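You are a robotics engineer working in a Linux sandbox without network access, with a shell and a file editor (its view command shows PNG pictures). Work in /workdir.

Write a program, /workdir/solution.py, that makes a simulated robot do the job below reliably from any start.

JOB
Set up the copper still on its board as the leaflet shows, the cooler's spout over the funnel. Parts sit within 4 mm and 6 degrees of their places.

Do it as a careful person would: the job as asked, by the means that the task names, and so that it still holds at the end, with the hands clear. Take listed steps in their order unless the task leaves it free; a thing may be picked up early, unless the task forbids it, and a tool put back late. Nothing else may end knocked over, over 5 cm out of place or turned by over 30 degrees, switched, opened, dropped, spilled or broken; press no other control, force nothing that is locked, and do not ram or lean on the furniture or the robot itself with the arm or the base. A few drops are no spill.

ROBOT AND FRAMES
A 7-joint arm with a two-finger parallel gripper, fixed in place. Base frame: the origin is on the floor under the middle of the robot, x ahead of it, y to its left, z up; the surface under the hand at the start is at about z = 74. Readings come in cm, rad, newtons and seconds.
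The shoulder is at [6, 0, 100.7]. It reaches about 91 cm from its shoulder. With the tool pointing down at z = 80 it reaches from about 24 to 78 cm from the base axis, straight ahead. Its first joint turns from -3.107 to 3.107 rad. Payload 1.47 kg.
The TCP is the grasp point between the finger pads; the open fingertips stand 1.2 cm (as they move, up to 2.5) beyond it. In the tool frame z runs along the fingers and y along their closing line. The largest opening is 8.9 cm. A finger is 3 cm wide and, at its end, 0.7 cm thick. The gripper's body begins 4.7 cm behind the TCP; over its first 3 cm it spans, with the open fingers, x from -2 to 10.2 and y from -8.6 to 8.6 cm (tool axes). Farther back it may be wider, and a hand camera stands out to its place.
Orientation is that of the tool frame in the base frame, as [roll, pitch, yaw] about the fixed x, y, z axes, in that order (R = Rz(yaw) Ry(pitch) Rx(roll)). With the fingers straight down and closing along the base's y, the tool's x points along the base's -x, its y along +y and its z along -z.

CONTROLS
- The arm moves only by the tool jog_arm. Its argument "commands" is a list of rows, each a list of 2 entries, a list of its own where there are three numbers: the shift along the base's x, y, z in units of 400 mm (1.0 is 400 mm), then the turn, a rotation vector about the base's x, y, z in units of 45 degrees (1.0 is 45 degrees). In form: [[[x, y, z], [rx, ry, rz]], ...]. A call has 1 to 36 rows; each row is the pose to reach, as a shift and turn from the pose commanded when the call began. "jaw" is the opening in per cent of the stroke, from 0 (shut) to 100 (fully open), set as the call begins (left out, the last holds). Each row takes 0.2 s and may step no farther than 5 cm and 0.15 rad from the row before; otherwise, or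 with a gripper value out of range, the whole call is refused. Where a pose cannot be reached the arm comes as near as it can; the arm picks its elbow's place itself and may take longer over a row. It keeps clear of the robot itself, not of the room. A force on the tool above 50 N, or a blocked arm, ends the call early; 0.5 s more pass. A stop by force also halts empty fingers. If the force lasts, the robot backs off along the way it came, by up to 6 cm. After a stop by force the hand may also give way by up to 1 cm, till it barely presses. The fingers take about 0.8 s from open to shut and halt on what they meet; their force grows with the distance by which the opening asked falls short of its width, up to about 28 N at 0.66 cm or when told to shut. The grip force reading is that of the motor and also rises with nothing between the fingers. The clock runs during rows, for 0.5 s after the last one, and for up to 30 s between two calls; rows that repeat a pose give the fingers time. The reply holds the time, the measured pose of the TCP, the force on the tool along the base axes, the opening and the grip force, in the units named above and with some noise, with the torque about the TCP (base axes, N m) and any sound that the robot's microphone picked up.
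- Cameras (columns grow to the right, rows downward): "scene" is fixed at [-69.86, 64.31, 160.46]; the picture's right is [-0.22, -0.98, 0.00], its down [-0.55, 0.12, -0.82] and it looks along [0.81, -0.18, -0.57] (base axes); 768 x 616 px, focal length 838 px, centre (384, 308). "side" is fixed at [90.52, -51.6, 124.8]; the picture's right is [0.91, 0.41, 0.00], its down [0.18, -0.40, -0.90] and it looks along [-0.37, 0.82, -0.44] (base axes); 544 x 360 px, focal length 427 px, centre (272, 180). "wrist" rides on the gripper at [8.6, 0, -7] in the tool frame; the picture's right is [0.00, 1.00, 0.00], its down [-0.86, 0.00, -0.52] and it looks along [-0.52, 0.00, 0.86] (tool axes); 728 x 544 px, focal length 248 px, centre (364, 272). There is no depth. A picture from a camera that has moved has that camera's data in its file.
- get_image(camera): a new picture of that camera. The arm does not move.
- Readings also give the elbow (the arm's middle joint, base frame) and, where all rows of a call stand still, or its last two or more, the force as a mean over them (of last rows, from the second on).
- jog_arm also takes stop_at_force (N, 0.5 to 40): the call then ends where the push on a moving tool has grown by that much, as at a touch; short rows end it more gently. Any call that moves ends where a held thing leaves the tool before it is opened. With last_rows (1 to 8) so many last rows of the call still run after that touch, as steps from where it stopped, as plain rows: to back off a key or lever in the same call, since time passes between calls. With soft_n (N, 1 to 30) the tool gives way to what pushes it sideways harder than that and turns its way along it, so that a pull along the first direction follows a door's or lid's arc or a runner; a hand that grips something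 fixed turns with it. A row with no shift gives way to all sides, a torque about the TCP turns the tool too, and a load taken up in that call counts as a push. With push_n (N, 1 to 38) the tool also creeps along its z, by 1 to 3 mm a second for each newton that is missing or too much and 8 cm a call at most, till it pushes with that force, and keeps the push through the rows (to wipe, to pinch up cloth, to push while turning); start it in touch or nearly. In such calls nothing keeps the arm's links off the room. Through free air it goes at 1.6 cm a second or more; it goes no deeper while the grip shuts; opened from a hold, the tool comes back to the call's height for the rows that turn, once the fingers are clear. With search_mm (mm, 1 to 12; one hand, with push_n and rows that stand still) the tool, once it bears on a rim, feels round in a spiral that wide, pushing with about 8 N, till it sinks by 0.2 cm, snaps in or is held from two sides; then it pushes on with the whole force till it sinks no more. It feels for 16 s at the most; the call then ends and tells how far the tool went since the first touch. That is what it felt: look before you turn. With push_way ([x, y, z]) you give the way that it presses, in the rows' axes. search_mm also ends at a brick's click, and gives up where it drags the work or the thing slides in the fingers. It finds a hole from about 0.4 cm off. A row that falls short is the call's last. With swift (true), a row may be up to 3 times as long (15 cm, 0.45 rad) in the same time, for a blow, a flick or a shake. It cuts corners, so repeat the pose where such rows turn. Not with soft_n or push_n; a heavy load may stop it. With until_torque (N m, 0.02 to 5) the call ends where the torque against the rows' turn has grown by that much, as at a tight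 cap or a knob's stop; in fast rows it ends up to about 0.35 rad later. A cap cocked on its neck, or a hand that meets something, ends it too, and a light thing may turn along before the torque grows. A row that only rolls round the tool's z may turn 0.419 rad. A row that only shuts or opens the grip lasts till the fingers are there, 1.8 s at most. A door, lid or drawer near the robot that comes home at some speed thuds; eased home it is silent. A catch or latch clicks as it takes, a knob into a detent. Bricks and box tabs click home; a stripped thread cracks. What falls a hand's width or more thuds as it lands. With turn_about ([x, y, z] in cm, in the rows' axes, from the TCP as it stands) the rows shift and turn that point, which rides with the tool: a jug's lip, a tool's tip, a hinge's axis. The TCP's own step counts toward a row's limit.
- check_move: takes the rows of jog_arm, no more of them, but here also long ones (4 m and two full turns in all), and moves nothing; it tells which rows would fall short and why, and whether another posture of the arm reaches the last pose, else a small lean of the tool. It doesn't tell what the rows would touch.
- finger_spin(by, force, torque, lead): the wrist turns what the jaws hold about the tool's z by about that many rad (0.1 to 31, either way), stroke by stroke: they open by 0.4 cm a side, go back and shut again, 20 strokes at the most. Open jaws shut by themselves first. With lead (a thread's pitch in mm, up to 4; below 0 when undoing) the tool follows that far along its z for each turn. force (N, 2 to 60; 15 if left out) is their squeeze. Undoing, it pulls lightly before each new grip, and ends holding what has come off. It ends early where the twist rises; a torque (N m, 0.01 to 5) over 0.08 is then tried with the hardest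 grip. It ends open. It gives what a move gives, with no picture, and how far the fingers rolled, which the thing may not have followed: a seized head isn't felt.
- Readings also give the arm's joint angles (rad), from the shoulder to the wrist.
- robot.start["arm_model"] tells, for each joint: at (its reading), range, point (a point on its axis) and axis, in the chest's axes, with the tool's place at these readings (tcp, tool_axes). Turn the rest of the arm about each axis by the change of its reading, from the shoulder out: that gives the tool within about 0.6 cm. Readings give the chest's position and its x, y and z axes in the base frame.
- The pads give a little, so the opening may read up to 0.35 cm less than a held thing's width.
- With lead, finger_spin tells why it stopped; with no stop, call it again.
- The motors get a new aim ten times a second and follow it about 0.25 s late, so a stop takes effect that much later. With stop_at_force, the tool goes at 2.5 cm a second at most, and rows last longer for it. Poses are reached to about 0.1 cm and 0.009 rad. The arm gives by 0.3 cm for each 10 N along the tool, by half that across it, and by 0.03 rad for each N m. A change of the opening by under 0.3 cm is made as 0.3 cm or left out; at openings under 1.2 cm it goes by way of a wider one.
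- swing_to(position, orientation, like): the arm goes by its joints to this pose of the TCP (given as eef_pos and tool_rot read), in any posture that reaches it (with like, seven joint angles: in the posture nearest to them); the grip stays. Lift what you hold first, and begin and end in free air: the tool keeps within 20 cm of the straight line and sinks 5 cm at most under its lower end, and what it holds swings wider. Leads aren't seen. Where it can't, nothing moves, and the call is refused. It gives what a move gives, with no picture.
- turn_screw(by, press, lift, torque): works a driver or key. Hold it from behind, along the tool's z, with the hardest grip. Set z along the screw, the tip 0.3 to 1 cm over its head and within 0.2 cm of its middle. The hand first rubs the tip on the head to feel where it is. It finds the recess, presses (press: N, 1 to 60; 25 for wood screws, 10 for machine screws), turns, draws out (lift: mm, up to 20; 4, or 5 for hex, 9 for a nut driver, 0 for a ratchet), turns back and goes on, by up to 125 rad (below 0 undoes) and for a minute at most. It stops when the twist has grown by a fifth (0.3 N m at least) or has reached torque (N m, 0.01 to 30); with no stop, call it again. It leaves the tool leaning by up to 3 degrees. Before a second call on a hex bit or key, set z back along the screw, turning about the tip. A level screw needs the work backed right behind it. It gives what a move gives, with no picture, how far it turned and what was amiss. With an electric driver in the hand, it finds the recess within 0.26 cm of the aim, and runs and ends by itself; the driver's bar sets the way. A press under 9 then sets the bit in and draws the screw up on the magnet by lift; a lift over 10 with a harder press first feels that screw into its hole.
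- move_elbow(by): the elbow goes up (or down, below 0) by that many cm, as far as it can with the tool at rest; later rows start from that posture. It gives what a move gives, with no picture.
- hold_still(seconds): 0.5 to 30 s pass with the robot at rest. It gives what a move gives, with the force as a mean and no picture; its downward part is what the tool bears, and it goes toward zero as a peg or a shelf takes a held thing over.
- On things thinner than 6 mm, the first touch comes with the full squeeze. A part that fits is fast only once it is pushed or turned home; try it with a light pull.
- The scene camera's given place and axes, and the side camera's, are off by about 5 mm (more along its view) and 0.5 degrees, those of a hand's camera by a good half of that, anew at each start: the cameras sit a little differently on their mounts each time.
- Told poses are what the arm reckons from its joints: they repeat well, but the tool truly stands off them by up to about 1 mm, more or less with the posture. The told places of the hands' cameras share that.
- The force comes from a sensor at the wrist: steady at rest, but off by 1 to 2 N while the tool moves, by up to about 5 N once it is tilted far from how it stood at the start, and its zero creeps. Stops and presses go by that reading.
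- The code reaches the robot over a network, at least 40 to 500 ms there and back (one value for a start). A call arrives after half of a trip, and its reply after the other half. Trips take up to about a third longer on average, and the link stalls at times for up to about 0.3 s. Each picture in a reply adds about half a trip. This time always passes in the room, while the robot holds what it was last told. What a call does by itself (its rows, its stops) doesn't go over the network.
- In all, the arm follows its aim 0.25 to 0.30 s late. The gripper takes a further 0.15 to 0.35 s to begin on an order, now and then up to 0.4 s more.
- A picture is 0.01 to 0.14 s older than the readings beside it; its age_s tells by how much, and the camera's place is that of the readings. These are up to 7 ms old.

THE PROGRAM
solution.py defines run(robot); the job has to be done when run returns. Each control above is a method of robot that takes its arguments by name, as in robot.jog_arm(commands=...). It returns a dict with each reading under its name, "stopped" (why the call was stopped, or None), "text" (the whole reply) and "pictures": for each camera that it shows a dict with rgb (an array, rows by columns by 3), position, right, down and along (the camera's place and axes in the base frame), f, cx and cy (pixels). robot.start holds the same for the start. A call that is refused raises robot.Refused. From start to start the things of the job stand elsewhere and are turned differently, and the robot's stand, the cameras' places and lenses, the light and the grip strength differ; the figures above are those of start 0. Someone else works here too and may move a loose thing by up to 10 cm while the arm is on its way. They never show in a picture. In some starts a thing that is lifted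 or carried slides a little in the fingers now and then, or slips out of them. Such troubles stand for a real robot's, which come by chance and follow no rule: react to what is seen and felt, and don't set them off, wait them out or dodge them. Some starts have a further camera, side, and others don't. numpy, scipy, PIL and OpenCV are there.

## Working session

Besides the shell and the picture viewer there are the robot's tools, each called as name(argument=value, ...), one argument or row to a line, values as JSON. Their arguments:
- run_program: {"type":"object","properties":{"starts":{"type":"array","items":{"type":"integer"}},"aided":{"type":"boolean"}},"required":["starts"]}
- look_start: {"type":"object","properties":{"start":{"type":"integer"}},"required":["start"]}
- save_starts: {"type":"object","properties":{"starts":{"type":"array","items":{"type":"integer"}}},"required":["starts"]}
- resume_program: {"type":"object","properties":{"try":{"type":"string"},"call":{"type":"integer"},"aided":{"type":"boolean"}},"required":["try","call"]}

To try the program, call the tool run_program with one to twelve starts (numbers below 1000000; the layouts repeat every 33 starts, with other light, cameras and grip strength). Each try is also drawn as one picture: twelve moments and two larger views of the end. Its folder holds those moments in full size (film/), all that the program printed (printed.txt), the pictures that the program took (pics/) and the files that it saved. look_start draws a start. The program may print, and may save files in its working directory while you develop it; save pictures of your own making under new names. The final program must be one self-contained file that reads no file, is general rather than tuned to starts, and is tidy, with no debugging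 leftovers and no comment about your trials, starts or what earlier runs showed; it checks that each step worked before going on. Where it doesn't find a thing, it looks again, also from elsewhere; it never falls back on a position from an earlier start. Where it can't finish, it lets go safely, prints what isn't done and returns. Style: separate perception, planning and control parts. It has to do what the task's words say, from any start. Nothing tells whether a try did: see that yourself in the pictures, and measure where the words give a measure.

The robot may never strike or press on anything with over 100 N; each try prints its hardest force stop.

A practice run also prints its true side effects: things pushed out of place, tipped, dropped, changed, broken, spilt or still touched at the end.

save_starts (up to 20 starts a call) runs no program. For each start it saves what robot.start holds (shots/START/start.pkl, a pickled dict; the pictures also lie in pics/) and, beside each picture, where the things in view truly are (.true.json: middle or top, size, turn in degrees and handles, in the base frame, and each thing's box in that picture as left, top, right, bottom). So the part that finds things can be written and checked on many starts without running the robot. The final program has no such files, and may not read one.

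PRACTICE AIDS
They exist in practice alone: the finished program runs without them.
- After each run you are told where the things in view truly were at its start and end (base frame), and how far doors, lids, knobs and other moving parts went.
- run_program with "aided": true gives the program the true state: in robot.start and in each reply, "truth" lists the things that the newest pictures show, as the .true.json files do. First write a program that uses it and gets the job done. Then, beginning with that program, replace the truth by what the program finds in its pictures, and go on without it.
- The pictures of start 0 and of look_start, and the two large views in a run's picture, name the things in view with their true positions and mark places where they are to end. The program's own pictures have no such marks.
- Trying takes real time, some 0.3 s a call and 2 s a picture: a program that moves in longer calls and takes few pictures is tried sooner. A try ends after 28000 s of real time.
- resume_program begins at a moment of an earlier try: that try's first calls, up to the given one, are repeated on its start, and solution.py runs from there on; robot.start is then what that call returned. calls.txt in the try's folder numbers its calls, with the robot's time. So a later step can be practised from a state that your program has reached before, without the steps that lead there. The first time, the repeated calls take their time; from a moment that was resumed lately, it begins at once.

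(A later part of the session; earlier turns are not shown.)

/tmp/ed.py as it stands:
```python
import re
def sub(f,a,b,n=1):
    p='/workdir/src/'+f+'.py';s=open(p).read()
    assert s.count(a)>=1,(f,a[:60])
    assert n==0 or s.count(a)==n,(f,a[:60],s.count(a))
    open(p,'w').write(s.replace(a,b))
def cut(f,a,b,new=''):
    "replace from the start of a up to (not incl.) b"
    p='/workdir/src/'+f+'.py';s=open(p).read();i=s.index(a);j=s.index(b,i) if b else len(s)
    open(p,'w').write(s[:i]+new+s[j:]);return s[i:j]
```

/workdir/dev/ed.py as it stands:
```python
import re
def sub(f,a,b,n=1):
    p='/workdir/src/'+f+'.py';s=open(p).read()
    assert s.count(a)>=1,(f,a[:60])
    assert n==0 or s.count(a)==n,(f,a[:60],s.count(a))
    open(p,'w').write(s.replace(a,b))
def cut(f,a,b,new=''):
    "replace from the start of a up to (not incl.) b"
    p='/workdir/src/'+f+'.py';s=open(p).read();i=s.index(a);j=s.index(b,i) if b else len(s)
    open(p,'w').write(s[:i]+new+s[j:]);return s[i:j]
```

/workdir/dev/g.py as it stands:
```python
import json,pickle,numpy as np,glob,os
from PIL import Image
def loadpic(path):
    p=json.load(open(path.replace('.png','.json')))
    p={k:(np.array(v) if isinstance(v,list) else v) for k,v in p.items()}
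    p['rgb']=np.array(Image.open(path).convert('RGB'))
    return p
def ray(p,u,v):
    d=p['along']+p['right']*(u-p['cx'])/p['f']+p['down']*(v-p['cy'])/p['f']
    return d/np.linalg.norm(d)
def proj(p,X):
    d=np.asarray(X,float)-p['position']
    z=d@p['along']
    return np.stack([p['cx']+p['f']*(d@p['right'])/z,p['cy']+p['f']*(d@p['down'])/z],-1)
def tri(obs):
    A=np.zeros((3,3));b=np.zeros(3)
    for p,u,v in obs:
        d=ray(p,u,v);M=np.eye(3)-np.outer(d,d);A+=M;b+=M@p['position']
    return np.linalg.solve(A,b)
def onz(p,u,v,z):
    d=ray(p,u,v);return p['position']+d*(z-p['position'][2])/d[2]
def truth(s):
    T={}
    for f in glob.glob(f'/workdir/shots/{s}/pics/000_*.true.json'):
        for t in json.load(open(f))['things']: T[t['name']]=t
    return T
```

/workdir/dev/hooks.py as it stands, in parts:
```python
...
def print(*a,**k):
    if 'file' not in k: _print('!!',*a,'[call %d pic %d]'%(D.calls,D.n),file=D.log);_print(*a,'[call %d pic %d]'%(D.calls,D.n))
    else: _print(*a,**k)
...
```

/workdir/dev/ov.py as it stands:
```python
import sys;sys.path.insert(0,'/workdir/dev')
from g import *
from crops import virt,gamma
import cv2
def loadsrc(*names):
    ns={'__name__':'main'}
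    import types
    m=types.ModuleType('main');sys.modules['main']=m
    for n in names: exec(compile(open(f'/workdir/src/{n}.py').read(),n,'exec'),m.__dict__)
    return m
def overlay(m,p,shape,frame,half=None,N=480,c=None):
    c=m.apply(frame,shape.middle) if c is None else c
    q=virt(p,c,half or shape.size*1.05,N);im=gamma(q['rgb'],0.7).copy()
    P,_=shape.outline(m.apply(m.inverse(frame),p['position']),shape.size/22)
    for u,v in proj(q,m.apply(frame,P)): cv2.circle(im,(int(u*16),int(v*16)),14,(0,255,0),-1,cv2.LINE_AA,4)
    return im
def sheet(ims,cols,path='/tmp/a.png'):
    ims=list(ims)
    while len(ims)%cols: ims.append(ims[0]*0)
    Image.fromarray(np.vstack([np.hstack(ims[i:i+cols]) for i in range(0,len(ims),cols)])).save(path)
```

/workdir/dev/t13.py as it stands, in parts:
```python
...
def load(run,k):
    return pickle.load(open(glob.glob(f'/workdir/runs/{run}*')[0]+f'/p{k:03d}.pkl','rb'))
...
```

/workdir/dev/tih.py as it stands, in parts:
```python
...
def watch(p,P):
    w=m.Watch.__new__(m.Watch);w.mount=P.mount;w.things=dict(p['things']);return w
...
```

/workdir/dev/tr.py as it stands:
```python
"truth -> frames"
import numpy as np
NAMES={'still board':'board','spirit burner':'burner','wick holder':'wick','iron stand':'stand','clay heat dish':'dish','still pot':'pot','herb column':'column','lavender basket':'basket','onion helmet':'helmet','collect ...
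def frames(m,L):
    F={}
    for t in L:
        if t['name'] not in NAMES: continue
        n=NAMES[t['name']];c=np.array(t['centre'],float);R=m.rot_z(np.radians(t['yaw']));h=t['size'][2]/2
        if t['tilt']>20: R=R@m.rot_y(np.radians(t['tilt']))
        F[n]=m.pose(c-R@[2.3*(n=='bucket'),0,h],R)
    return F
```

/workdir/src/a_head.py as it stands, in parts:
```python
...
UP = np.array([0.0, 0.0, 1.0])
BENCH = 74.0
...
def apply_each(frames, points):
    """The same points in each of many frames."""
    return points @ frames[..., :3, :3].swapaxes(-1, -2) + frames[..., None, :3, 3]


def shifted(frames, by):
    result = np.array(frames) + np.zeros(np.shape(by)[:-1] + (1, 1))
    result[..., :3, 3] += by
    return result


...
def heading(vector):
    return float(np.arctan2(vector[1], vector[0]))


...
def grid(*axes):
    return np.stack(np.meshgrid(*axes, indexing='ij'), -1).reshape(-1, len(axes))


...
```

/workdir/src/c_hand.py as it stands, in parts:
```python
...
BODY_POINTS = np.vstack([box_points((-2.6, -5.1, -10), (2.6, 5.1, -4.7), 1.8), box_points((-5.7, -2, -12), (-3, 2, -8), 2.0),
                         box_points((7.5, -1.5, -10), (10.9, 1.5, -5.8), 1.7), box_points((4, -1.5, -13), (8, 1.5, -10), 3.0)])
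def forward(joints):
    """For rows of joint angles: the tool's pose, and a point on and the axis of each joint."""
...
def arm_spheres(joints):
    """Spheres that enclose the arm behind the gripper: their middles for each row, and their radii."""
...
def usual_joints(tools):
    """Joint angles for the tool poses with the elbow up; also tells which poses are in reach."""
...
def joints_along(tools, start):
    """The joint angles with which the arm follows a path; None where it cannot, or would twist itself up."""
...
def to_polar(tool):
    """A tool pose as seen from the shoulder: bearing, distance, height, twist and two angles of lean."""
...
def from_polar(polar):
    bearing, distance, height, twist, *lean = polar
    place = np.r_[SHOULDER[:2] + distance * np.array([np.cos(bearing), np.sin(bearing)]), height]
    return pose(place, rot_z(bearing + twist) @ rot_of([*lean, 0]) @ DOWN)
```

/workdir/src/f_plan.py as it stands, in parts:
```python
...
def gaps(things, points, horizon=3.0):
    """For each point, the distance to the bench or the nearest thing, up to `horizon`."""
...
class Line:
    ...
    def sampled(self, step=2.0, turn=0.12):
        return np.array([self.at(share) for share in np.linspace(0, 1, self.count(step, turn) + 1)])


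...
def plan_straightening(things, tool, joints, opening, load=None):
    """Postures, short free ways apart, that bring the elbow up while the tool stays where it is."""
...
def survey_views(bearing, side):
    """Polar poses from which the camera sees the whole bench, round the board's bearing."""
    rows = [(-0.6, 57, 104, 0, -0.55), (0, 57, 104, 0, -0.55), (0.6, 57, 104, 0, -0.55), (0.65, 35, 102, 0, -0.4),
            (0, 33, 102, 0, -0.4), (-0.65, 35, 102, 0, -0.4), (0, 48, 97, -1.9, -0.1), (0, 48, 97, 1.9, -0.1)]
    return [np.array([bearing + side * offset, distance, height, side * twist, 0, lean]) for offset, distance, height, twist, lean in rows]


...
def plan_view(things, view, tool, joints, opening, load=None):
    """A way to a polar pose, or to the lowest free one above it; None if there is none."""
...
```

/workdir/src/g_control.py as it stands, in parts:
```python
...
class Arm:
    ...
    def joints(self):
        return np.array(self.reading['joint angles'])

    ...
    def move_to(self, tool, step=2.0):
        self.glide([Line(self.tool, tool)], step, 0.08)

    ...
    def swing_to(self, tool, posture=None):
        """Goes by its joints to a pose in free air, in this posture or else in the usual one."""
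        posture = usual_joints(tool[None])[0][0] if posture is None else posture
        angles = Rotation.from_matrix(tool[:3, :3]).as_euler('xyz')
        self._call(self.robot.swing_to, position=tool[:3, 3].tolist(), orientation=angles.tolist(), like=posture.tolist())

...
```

```bash
cd /workdir/dev; cat > /tmp/e5.py <<'EOF'
import sys;sys.path.insert(0,'/workdir/dev')
from ed import sub,cut
sub('c_hand','''MOST_TWIST = np.array([1.4, 2.0])
''','''MOST_TWIST = np.array([1.4, 2.0])
MAST = np.array([-10.0, 17.0])
MAST_RADIUS = 2.3
''')
sub('c_hand','''    spheres += [(elbow + aside * axes[:, 3], 7.5) for aside in (-4, 4)]''','''    spheres += [(elbow + aside * axes[:, 3], 7.2) for aside in (-5.5, 0)]''')
sub('f_plan','''def robot_gap(things, tools, joints, opening, load=None):''','''def arm_gap(things, joints):
    """For each posture, how far the arm is from the things and from the mast behind its shoulder."""
    spheres, radii = arm_spheres(joints)
    mast = np.linalg.norm(spheres[..., :2] - MAST, axis=-1) - MAST_RADIUS
    return (np.minimum(gaps(things, spheres, 11.0), mast) - radii).min(1)


def robot_gap(things, tools, joints, opening, load=None):''')
sub('f_plan','''    spheres, radii = arm_spheres(joints)
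    return np.min([gaps(things, apply_each(tools, points)).min(1),
                   gaps(things, apply_each(tools, BODY_POINTS), 3.4).min(1) - 0.3,
                   (gaps(things, spheres, 11.0) - radii).min(1)], axis=0)
''','''    return np.min([gaps(things, apply_each(tools, points)).min(1),
                   gaps(things, apply_each(tools, BODY_POINTS), 3.4).min(1) - 0.3, arm_gap(things, joints)], axis=0)
''')
sub('f_plan','''    spheres, radii = arm_spheres(joints)
    gap = np.minimum(gaps(things, apply_each(marks, BODY_POINTS)).min(1) - 0.3, (gaps(things, spheres, 10.0) - radii).min(1))
''','''    gap = np.minimum(gaps(things, apply_each(marks, BODY_POINTS)).min(1) - 0.3, arm_gap(things, joints))
''')
sub('f_plan','''        for reach in (95, 76, 66, 56, 46):
            if reach < 95 and reach > max(first[1], last[1]):
                continue
            vias = [np.r_[p[0], np.clip(p[1], 30 if reach < 95 else 0, reach), max(p[2], height), p[3:]] for p in (first, last)]
''','''        for near, far in ROUTE_BANDS:
            if 95 > far > max(first[1], last[1]) or 30 < near < min(first[1], last[1]):
                continue
            vias = [np.r_[p[0], np.clip(p[1], near, far), max(p[2], height), p[3:]] for p in (first, last)]
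''')
sub('f_plan','''ROUTE_MARGIN = 2.5
''','''ROUTE_MARGIN = 2.5
ROUTE_BANDS = ((0, 95), (30, 76), (30, 66), (30, 56), (30, 46), (42, 95), (42, 66), (52, 95), (52, 66))
''')
sub('f_plan','''    """A way to a polar pose, or to the lowest free one above it; None if there is none."""
    for rise in np.arange(0, 25, 3.0):
        goal = from_polar(view + [0, 0, rise, 0, 0, 0])
''','''    """A way to a polar pose, or to the nearest free one above it or farther out; None if there is none."""
    for rise, out in sorted(grid(np.arange(0, 25, 3.0), np.arange(0, 13, 3.0)).tolist(), key=lambda shift: shift[0] + 1.4 * shift[1]):
        goal = from_polar(view + [0, out, rise, 0, 0, 0.025 * out * np.cos(view[3])])
''')
sub('g_control','''        if abs(arm.joints[2]) > 0.35:
            for posture in plan_straightening(things or self.watch.things, tool, arm.joints, arm.opening, load):
                arm.swing_to(tool, posture)
''','''        if abs(arm.joints[2]) > 0.35:
            with suppress(Setback):
                for posture in plan_straightening(things or self.watch.things, tool, arm.joints, arm.opening, load):
                    arm.swing_to(tool, posture)
''')
sub('g_control','''        arm.move_to(shifted(arm.tool, UP * max(0, BENCH + 33 - arm.tool[2, 3])), 4.0)
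''','''        with suppress(Setback):
            arm.move_to(shifted(arm.tool, UP * max(0, BENCH + 33 - arm.tool[2, 3])), 4.0)
''')
sub('g_control','from_polar([self.bearing, 48, BENCH + 33, 0, 0, -0.5])','from_polar([self.bearing, 50, BENCH + 33, 0, 0, -0.4])')
sub('a_head','from copy import copy\n','from contextlib import suppress\nfrom copy import copy\n')
EOF
python3 /tmp/e5.py; cat > tview.py <<'EOF'
"survey views with the mast: what is reached"
import sys,time,pickle;sys.path.insert(0,'/workdir/dev')
from ov import *
from tr import frames
np.set_printoptions(suppress=True,linewidth=220,precision=2)
m=loadsrc('a_head','b_shapes','c_hand','d_see','e_find','f_plan')
for s in range(33):
    F=frames(m,truth(s).values());st=pickle.load(open('/workdir/shots/%d/start.pkl'%s,'rb'));q=np.array(st['joint angles']);az=m.heading(F['board'][:3,3]-m.SHOULDER)
    t0=m.forward(q[None])[0][0];p0=m.to_polar(t0);o='%d az %.2f start %s gap %.1f'%(s,az,p0[:3],m.arm_gap({},q[None])[0])
    tool=m.from_polar([p0[0],50,107,0,0,-.4]);q=m.usual_joints(tool[None])[0][0];o+=' first %.1f |'%m.arm_gap({},q[None])[0];t=time.time()
    for v in m.survey_views(az,1 if p0[0]<az else -1):
        legs=m.plan_view({},v,tool,q,8.8)
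        if legs is None: o+=' NONE';continue
        q=m.joints_along(np.vstack([l.sampled() for l in legs]),q)[-1];tool=legs[-1].end;d=m.to_polar(tool)-v;o+=' %d/%d(%.1f)'%(round(d[1]),round(d[2]),q[2])
        if abs(q[2])>.35: q=([q]+m.plan_straightening({},tool,q,8.8))[-1]
    print(o,'%.0fs'%(time.time()-t),flush=True)
EOF
OMP_NUM_THREADS=1 python3 tview.py
```

```text
0 az 0.85 start [ 0.23 39.91 99.09] gap 3.5 first 3.5 | 0/0(0.0) 0/0(0.3) 0/0(0.6) 0/0(0.1) 0/0(-0.1) 0/0(-0.3) 0/0(0.3) 0/0(0.3) 0s
1 az -0.36 start [ -1.18  45.82 101.8 ] gap 3.5 first 3.5 | 0/0(0.1) 0/0(0.4) 0/0(0.3) 0/0(0.2) 6/0(0.0) 6/0(-0.2) 0/0(0.3) 0/0(0.2) 0s
2 az 0.39 start [ 0.88 47.31 98.05] gap 3.5 first 3.5 | 0/0(0.1) 0/0(-0.2) 0/0(-0.5) 0/0(-0.0) 0/0(0.1) 0/0(0.3) 0/0(-0.3) 0/0(-0.2) 0s
3 az 0.42 start [-0.21 40.47 99.56] gap 3.5 first 3.5 | 0/0(0.0) 0/0(0.3) 0/0(0.6) 0/0(0.1) 0/0(-0.1) 0/0(-0.3) 0/0(0.3) 0/0(0.3) 0s
4 az 0.56 start [  1.05  42.45 107.3 ] gap 3.5 first 3.5 | 0/0(0.1) 0/0(-0.2) 0/0(-0.5) 0/0(-0.0) 0/0(0.1) 0/0(0.3) 0/0(-0.3) 0/0(-0.2) 0s
5 az -0.27 start [-1.27 37.14 98.2 ] gap 3.5 first 3.5 | 0/0(0.2) 0/0(0.5) 0/0(0.3) 0/0(0.2) 3/0(0.0) 6/0(-0.2) 0/0(0.3) 0/0(0.2) 0s
6 az -0.36 start [ -1.26  36.27 100.38] gap 3.5 first 3.5 | 0/0(0.1) 0/0(0.4) 0/0(0.3) 0/0(0.2) 6/0(0.0) 6/0(-0.2) 0/0(0.3) 0/0(0.2) 0s
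7 az -0.43 start [  0.3   40.57 101.4 ] gap 3.5 first 3.5 | 0/0(-0.1) 0/0(-0.4) 0/0(-0.4) 6/0(-0.0) 6/0(0.2) 3/0(0.4) 0/0(-0.7) 0/0(0.1) 1s
8 az 0.11 start [  0.01  39.58 106.54] gap 3.5 first 3.5 | 0/0(-0.3) 0/0(0.0) 0/0(0.3) 0/0(0.2) 0/0(0.0) 6/0(-0.2) 0/0(0.4) 0/0(0.1) 0s
9 az 0.52 start [  0.11  40.28 100.67] gap 3.5 first 3.5 | 0/0(-0.1) 0/0(0.2) 0/0(0.5) 0/0(0.0) 0/0(-0.2) 0/0(-0.3) 0/0(0.2) 0/0(0.2) 0s
10 az 0.47 start [  0.57  41.15 104.49] gap 3.5 first 3.5 | 0/0(0.2) 0/0(-0.1) 0/0(-0.3) 0/0(-0.2) 0/0(-0.1) 0/0(0.1) 0/0(-0.6) 0/0(-0.1) 0s
11 az 0.39 start [  0.05  29.79 108.78] gap 3.5 first 3.5 | 0/0(-0.1) 0/0(0.2) 0/0(0.5) 0/0(0.0) 0/0(-0.2) 0/0(-0.3) 0/0(0.2) 0/0(0.2) 0s
12 az 0.57 start [ 0.76 34.93 98.56] gap 3.5 first 3.5 | 0/0(0.2) 0/0(-0.1) 0/0(-0.4) 0/0(-0.1) 0/0(0.1) 0/0(0.2) 0/0(-0.4) 0/0(-0.1) 0s
13 az -0.46 start [ -0.2   40.44 102.76] gap 3.5 first 3.5 | 0/0(0.2) 0/0(-0.1) 0/0(-0.4) 6/0(-0.0) 6/0(0.2) 6/0(0.5) 0/0(-0.6) 0/0(-0.0) 2s
14 az 0.51 start [ -0.22  40.5  100.96] gap 3.5 first 3.5 | 0/0(0.1) 0/0(0.4) 0/0(0.4) 0/0(0.0) 0/0(-0.2) 0/0(-0.3) 0/0(0.2) 0/0(0.2) 0s
15 az -0.33 start [ -0.57  48.29 100.67] gap 3.5 first 3.5 | 0/0(-0.2) 0/0(0.1) 0/0(0.4) 0/0(0.0) 3/0(-0.2) 6/0(-0.5) 0/0(0.6) 0/0(0.0) 0s
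16 az 0.66 start [  1.49  46.48 107.14] gap 3.5 first 3.5 | 0/0(-0.1) 0/0(-0.4) 0/0(-0.3) 0/0(-0.2) 0/0(-0.0) 0/0(0.2) 0/0(-0.6) 0/0(-0.0) 0s
17 az -0.42 start [ -0.74  45.05 105.17] gap 3.5 first 3.5 | 0/0(-0.1) 0/0(0.2) 0/0(0.5) 0/0(0.0) 6/0(-0.2) 6/0(-0.5) 0/0(0.6) 0/0(0.0) 0s
18 az -0.58 start [ -0.57  48.31 102.82] gap 3.5 first 3.5 | 0/0(0.3) 0/0(-0.0) 0/0(-0.3) 6/0(-0.3) 6/0(-0.0) 0/0(0.2) 0/0(-0.5) 0/0(0.1) 0s
19 az 0.55 start [  0.01  32.34 108.82] gap 3.5 first 3.5 | 0/0(-0.0) 0/0(0.3) 0/0(0.6) 0/0(0.1) 0/0(-0.1) 0/0(-0.3) 0/0(0.3) 0/0(0.2) 0s
20 az 0.57 start [  1.2   45.44 105.83] gap 3.5 first 3.5 | 0/0(-0.0) 0/0(-0.3) 0/0(-0.6) 0/0(-0.1) 0/0(0.1) 0/0(0.3) 0/0(-0.3) 0/0(-0.3) 0s
21 az -0.26 start [  0.2   40.37 100.63] gap 3.5 first 3.5 | 0/0(0.1) 0/0(-0.2) 0/0(-0.5) 6/0(-0.0) 6/0(0.2) 0/0(0.4) 0/0(-0.6) 0/0(-0.1) 3s
22 az 0.55 start [  0.62  41.21 104.33] gap 3.5 first 3.5 | 0/0(0.3) 0/0(-0.0) 0/0(-0.3) 0/0(-0.2) 0/0(-0.0) 0/0(0.1) 0/0(-0.6) 0/0(-0.0) 0s
23 az -0.16 start [ -0.43  40.75 100.92] gap 3.5 first 3.5 | 0/0(-0.2) 0/0(0.1) 0/0(0.4) 0/0(0.0) 0/0(-0.2) 6/0(-0.4) 0/0(0.6) 0/0(0.0) 0s
24 az -0.27 start [ -0.11  42.34 104.92] gap 3.5 first 3.5 | 0/0(0.2) 0/0(-0.1) 0/0(-0.4) 6/0(-0.1) 3/0(0.1) 0/0(0.3) 0/0(-0.3) 0/0(-0.3) 0s
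25 az 1.27 start [  1.16  46.25 103.05] gap 3.5 first 3.5 | 0/0(-0.2) 0/0(0.1) NONE NONE 0/0(0.0) 0/0(-0.1) 0/0(0.6) 0/0(0.0) 1s
26 az -0.49 start [ -0.59  48.27 101.88] gap 3.5 first 3.5 | 0/0(-0.3) 0/0(0.0) 0/0(0.3) 0/0(0.2) 6/0(0.0) 6/0(-0.2) 0/0(0.3) 0/0(0.3) 0s
27 az 0.62 start [ -0.06  40.84 100.55] gap 3.5 first 3.5 | 0/0(0.0) 0/0(0.3) 0/0(0.6) 0/0(0.1) 0/0(-0.1) 0/0(-0.3) 0/0(0.4) 0/0(0.1) 0s
28 az -0.39 start [  0.13  36.55 107.93] gap 3.5 first 3.5 | 0/0(0.0) 0/0(-0.3) 0/0(-0.6) 6/0(-0.1) 6/0(0.2) 0/0(0.3) 0/0(-0.2) 0/0(-0.2) 0s
29 az -0.43 start [  0.33  37.77 105.31] gap 3.5 first 3.5 | 0/0(-0.1) 0/0(-0.4) 0/0(-0.4) 6/0(-0.0) 6/0(0.2) 3/0(0.4) 0/0(-0.7) 0/0(0.1) 1s
30 az 0.49 start [  0.01  44.99 107.53] gap 3.5 first 3.5 | 0/0(-0.1) 0/0(0.2) 0/0(0.5) 0/0(0.0) 0/0(-0.1) 0/0(-0.3) 0/0(0.3) 0/0(0.2) 0s
31 az 0.47 start [  0.24  37.62 102.41] gap 3.5 first 3.5 | 0/0(-0.2) 0/0(0.1) 0/0(0.4) 0/0(0.0) 0/0(-0.2) 0/0(-0.3) 0/0(0.2) 0/0(0.2) 0s
32 az -0.55 start [ -1.07  39.58 106.21] gap 3.5 first 3.5 | 0/0(-0.0) 0/0(0.3) 0/0(0.6) 0/0(0.0) 6/0(-0.2) 6/0(-0.4) 0/0(0.6) 0/0(0.0) 0s
```

```bash
cd /workdir; ls; wc -l src/*
```

```text
build.sh
dev
pics
runs
shots
solution.py
src
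start0
   361 src/a_head.py
   254 src/b_shapes.py
   144 src/c_hand.py
   367 src/d_see.py
   368 src/e_find.py
   465 src/f_plan.py
   519 src/g_control.py
  2478 total
```

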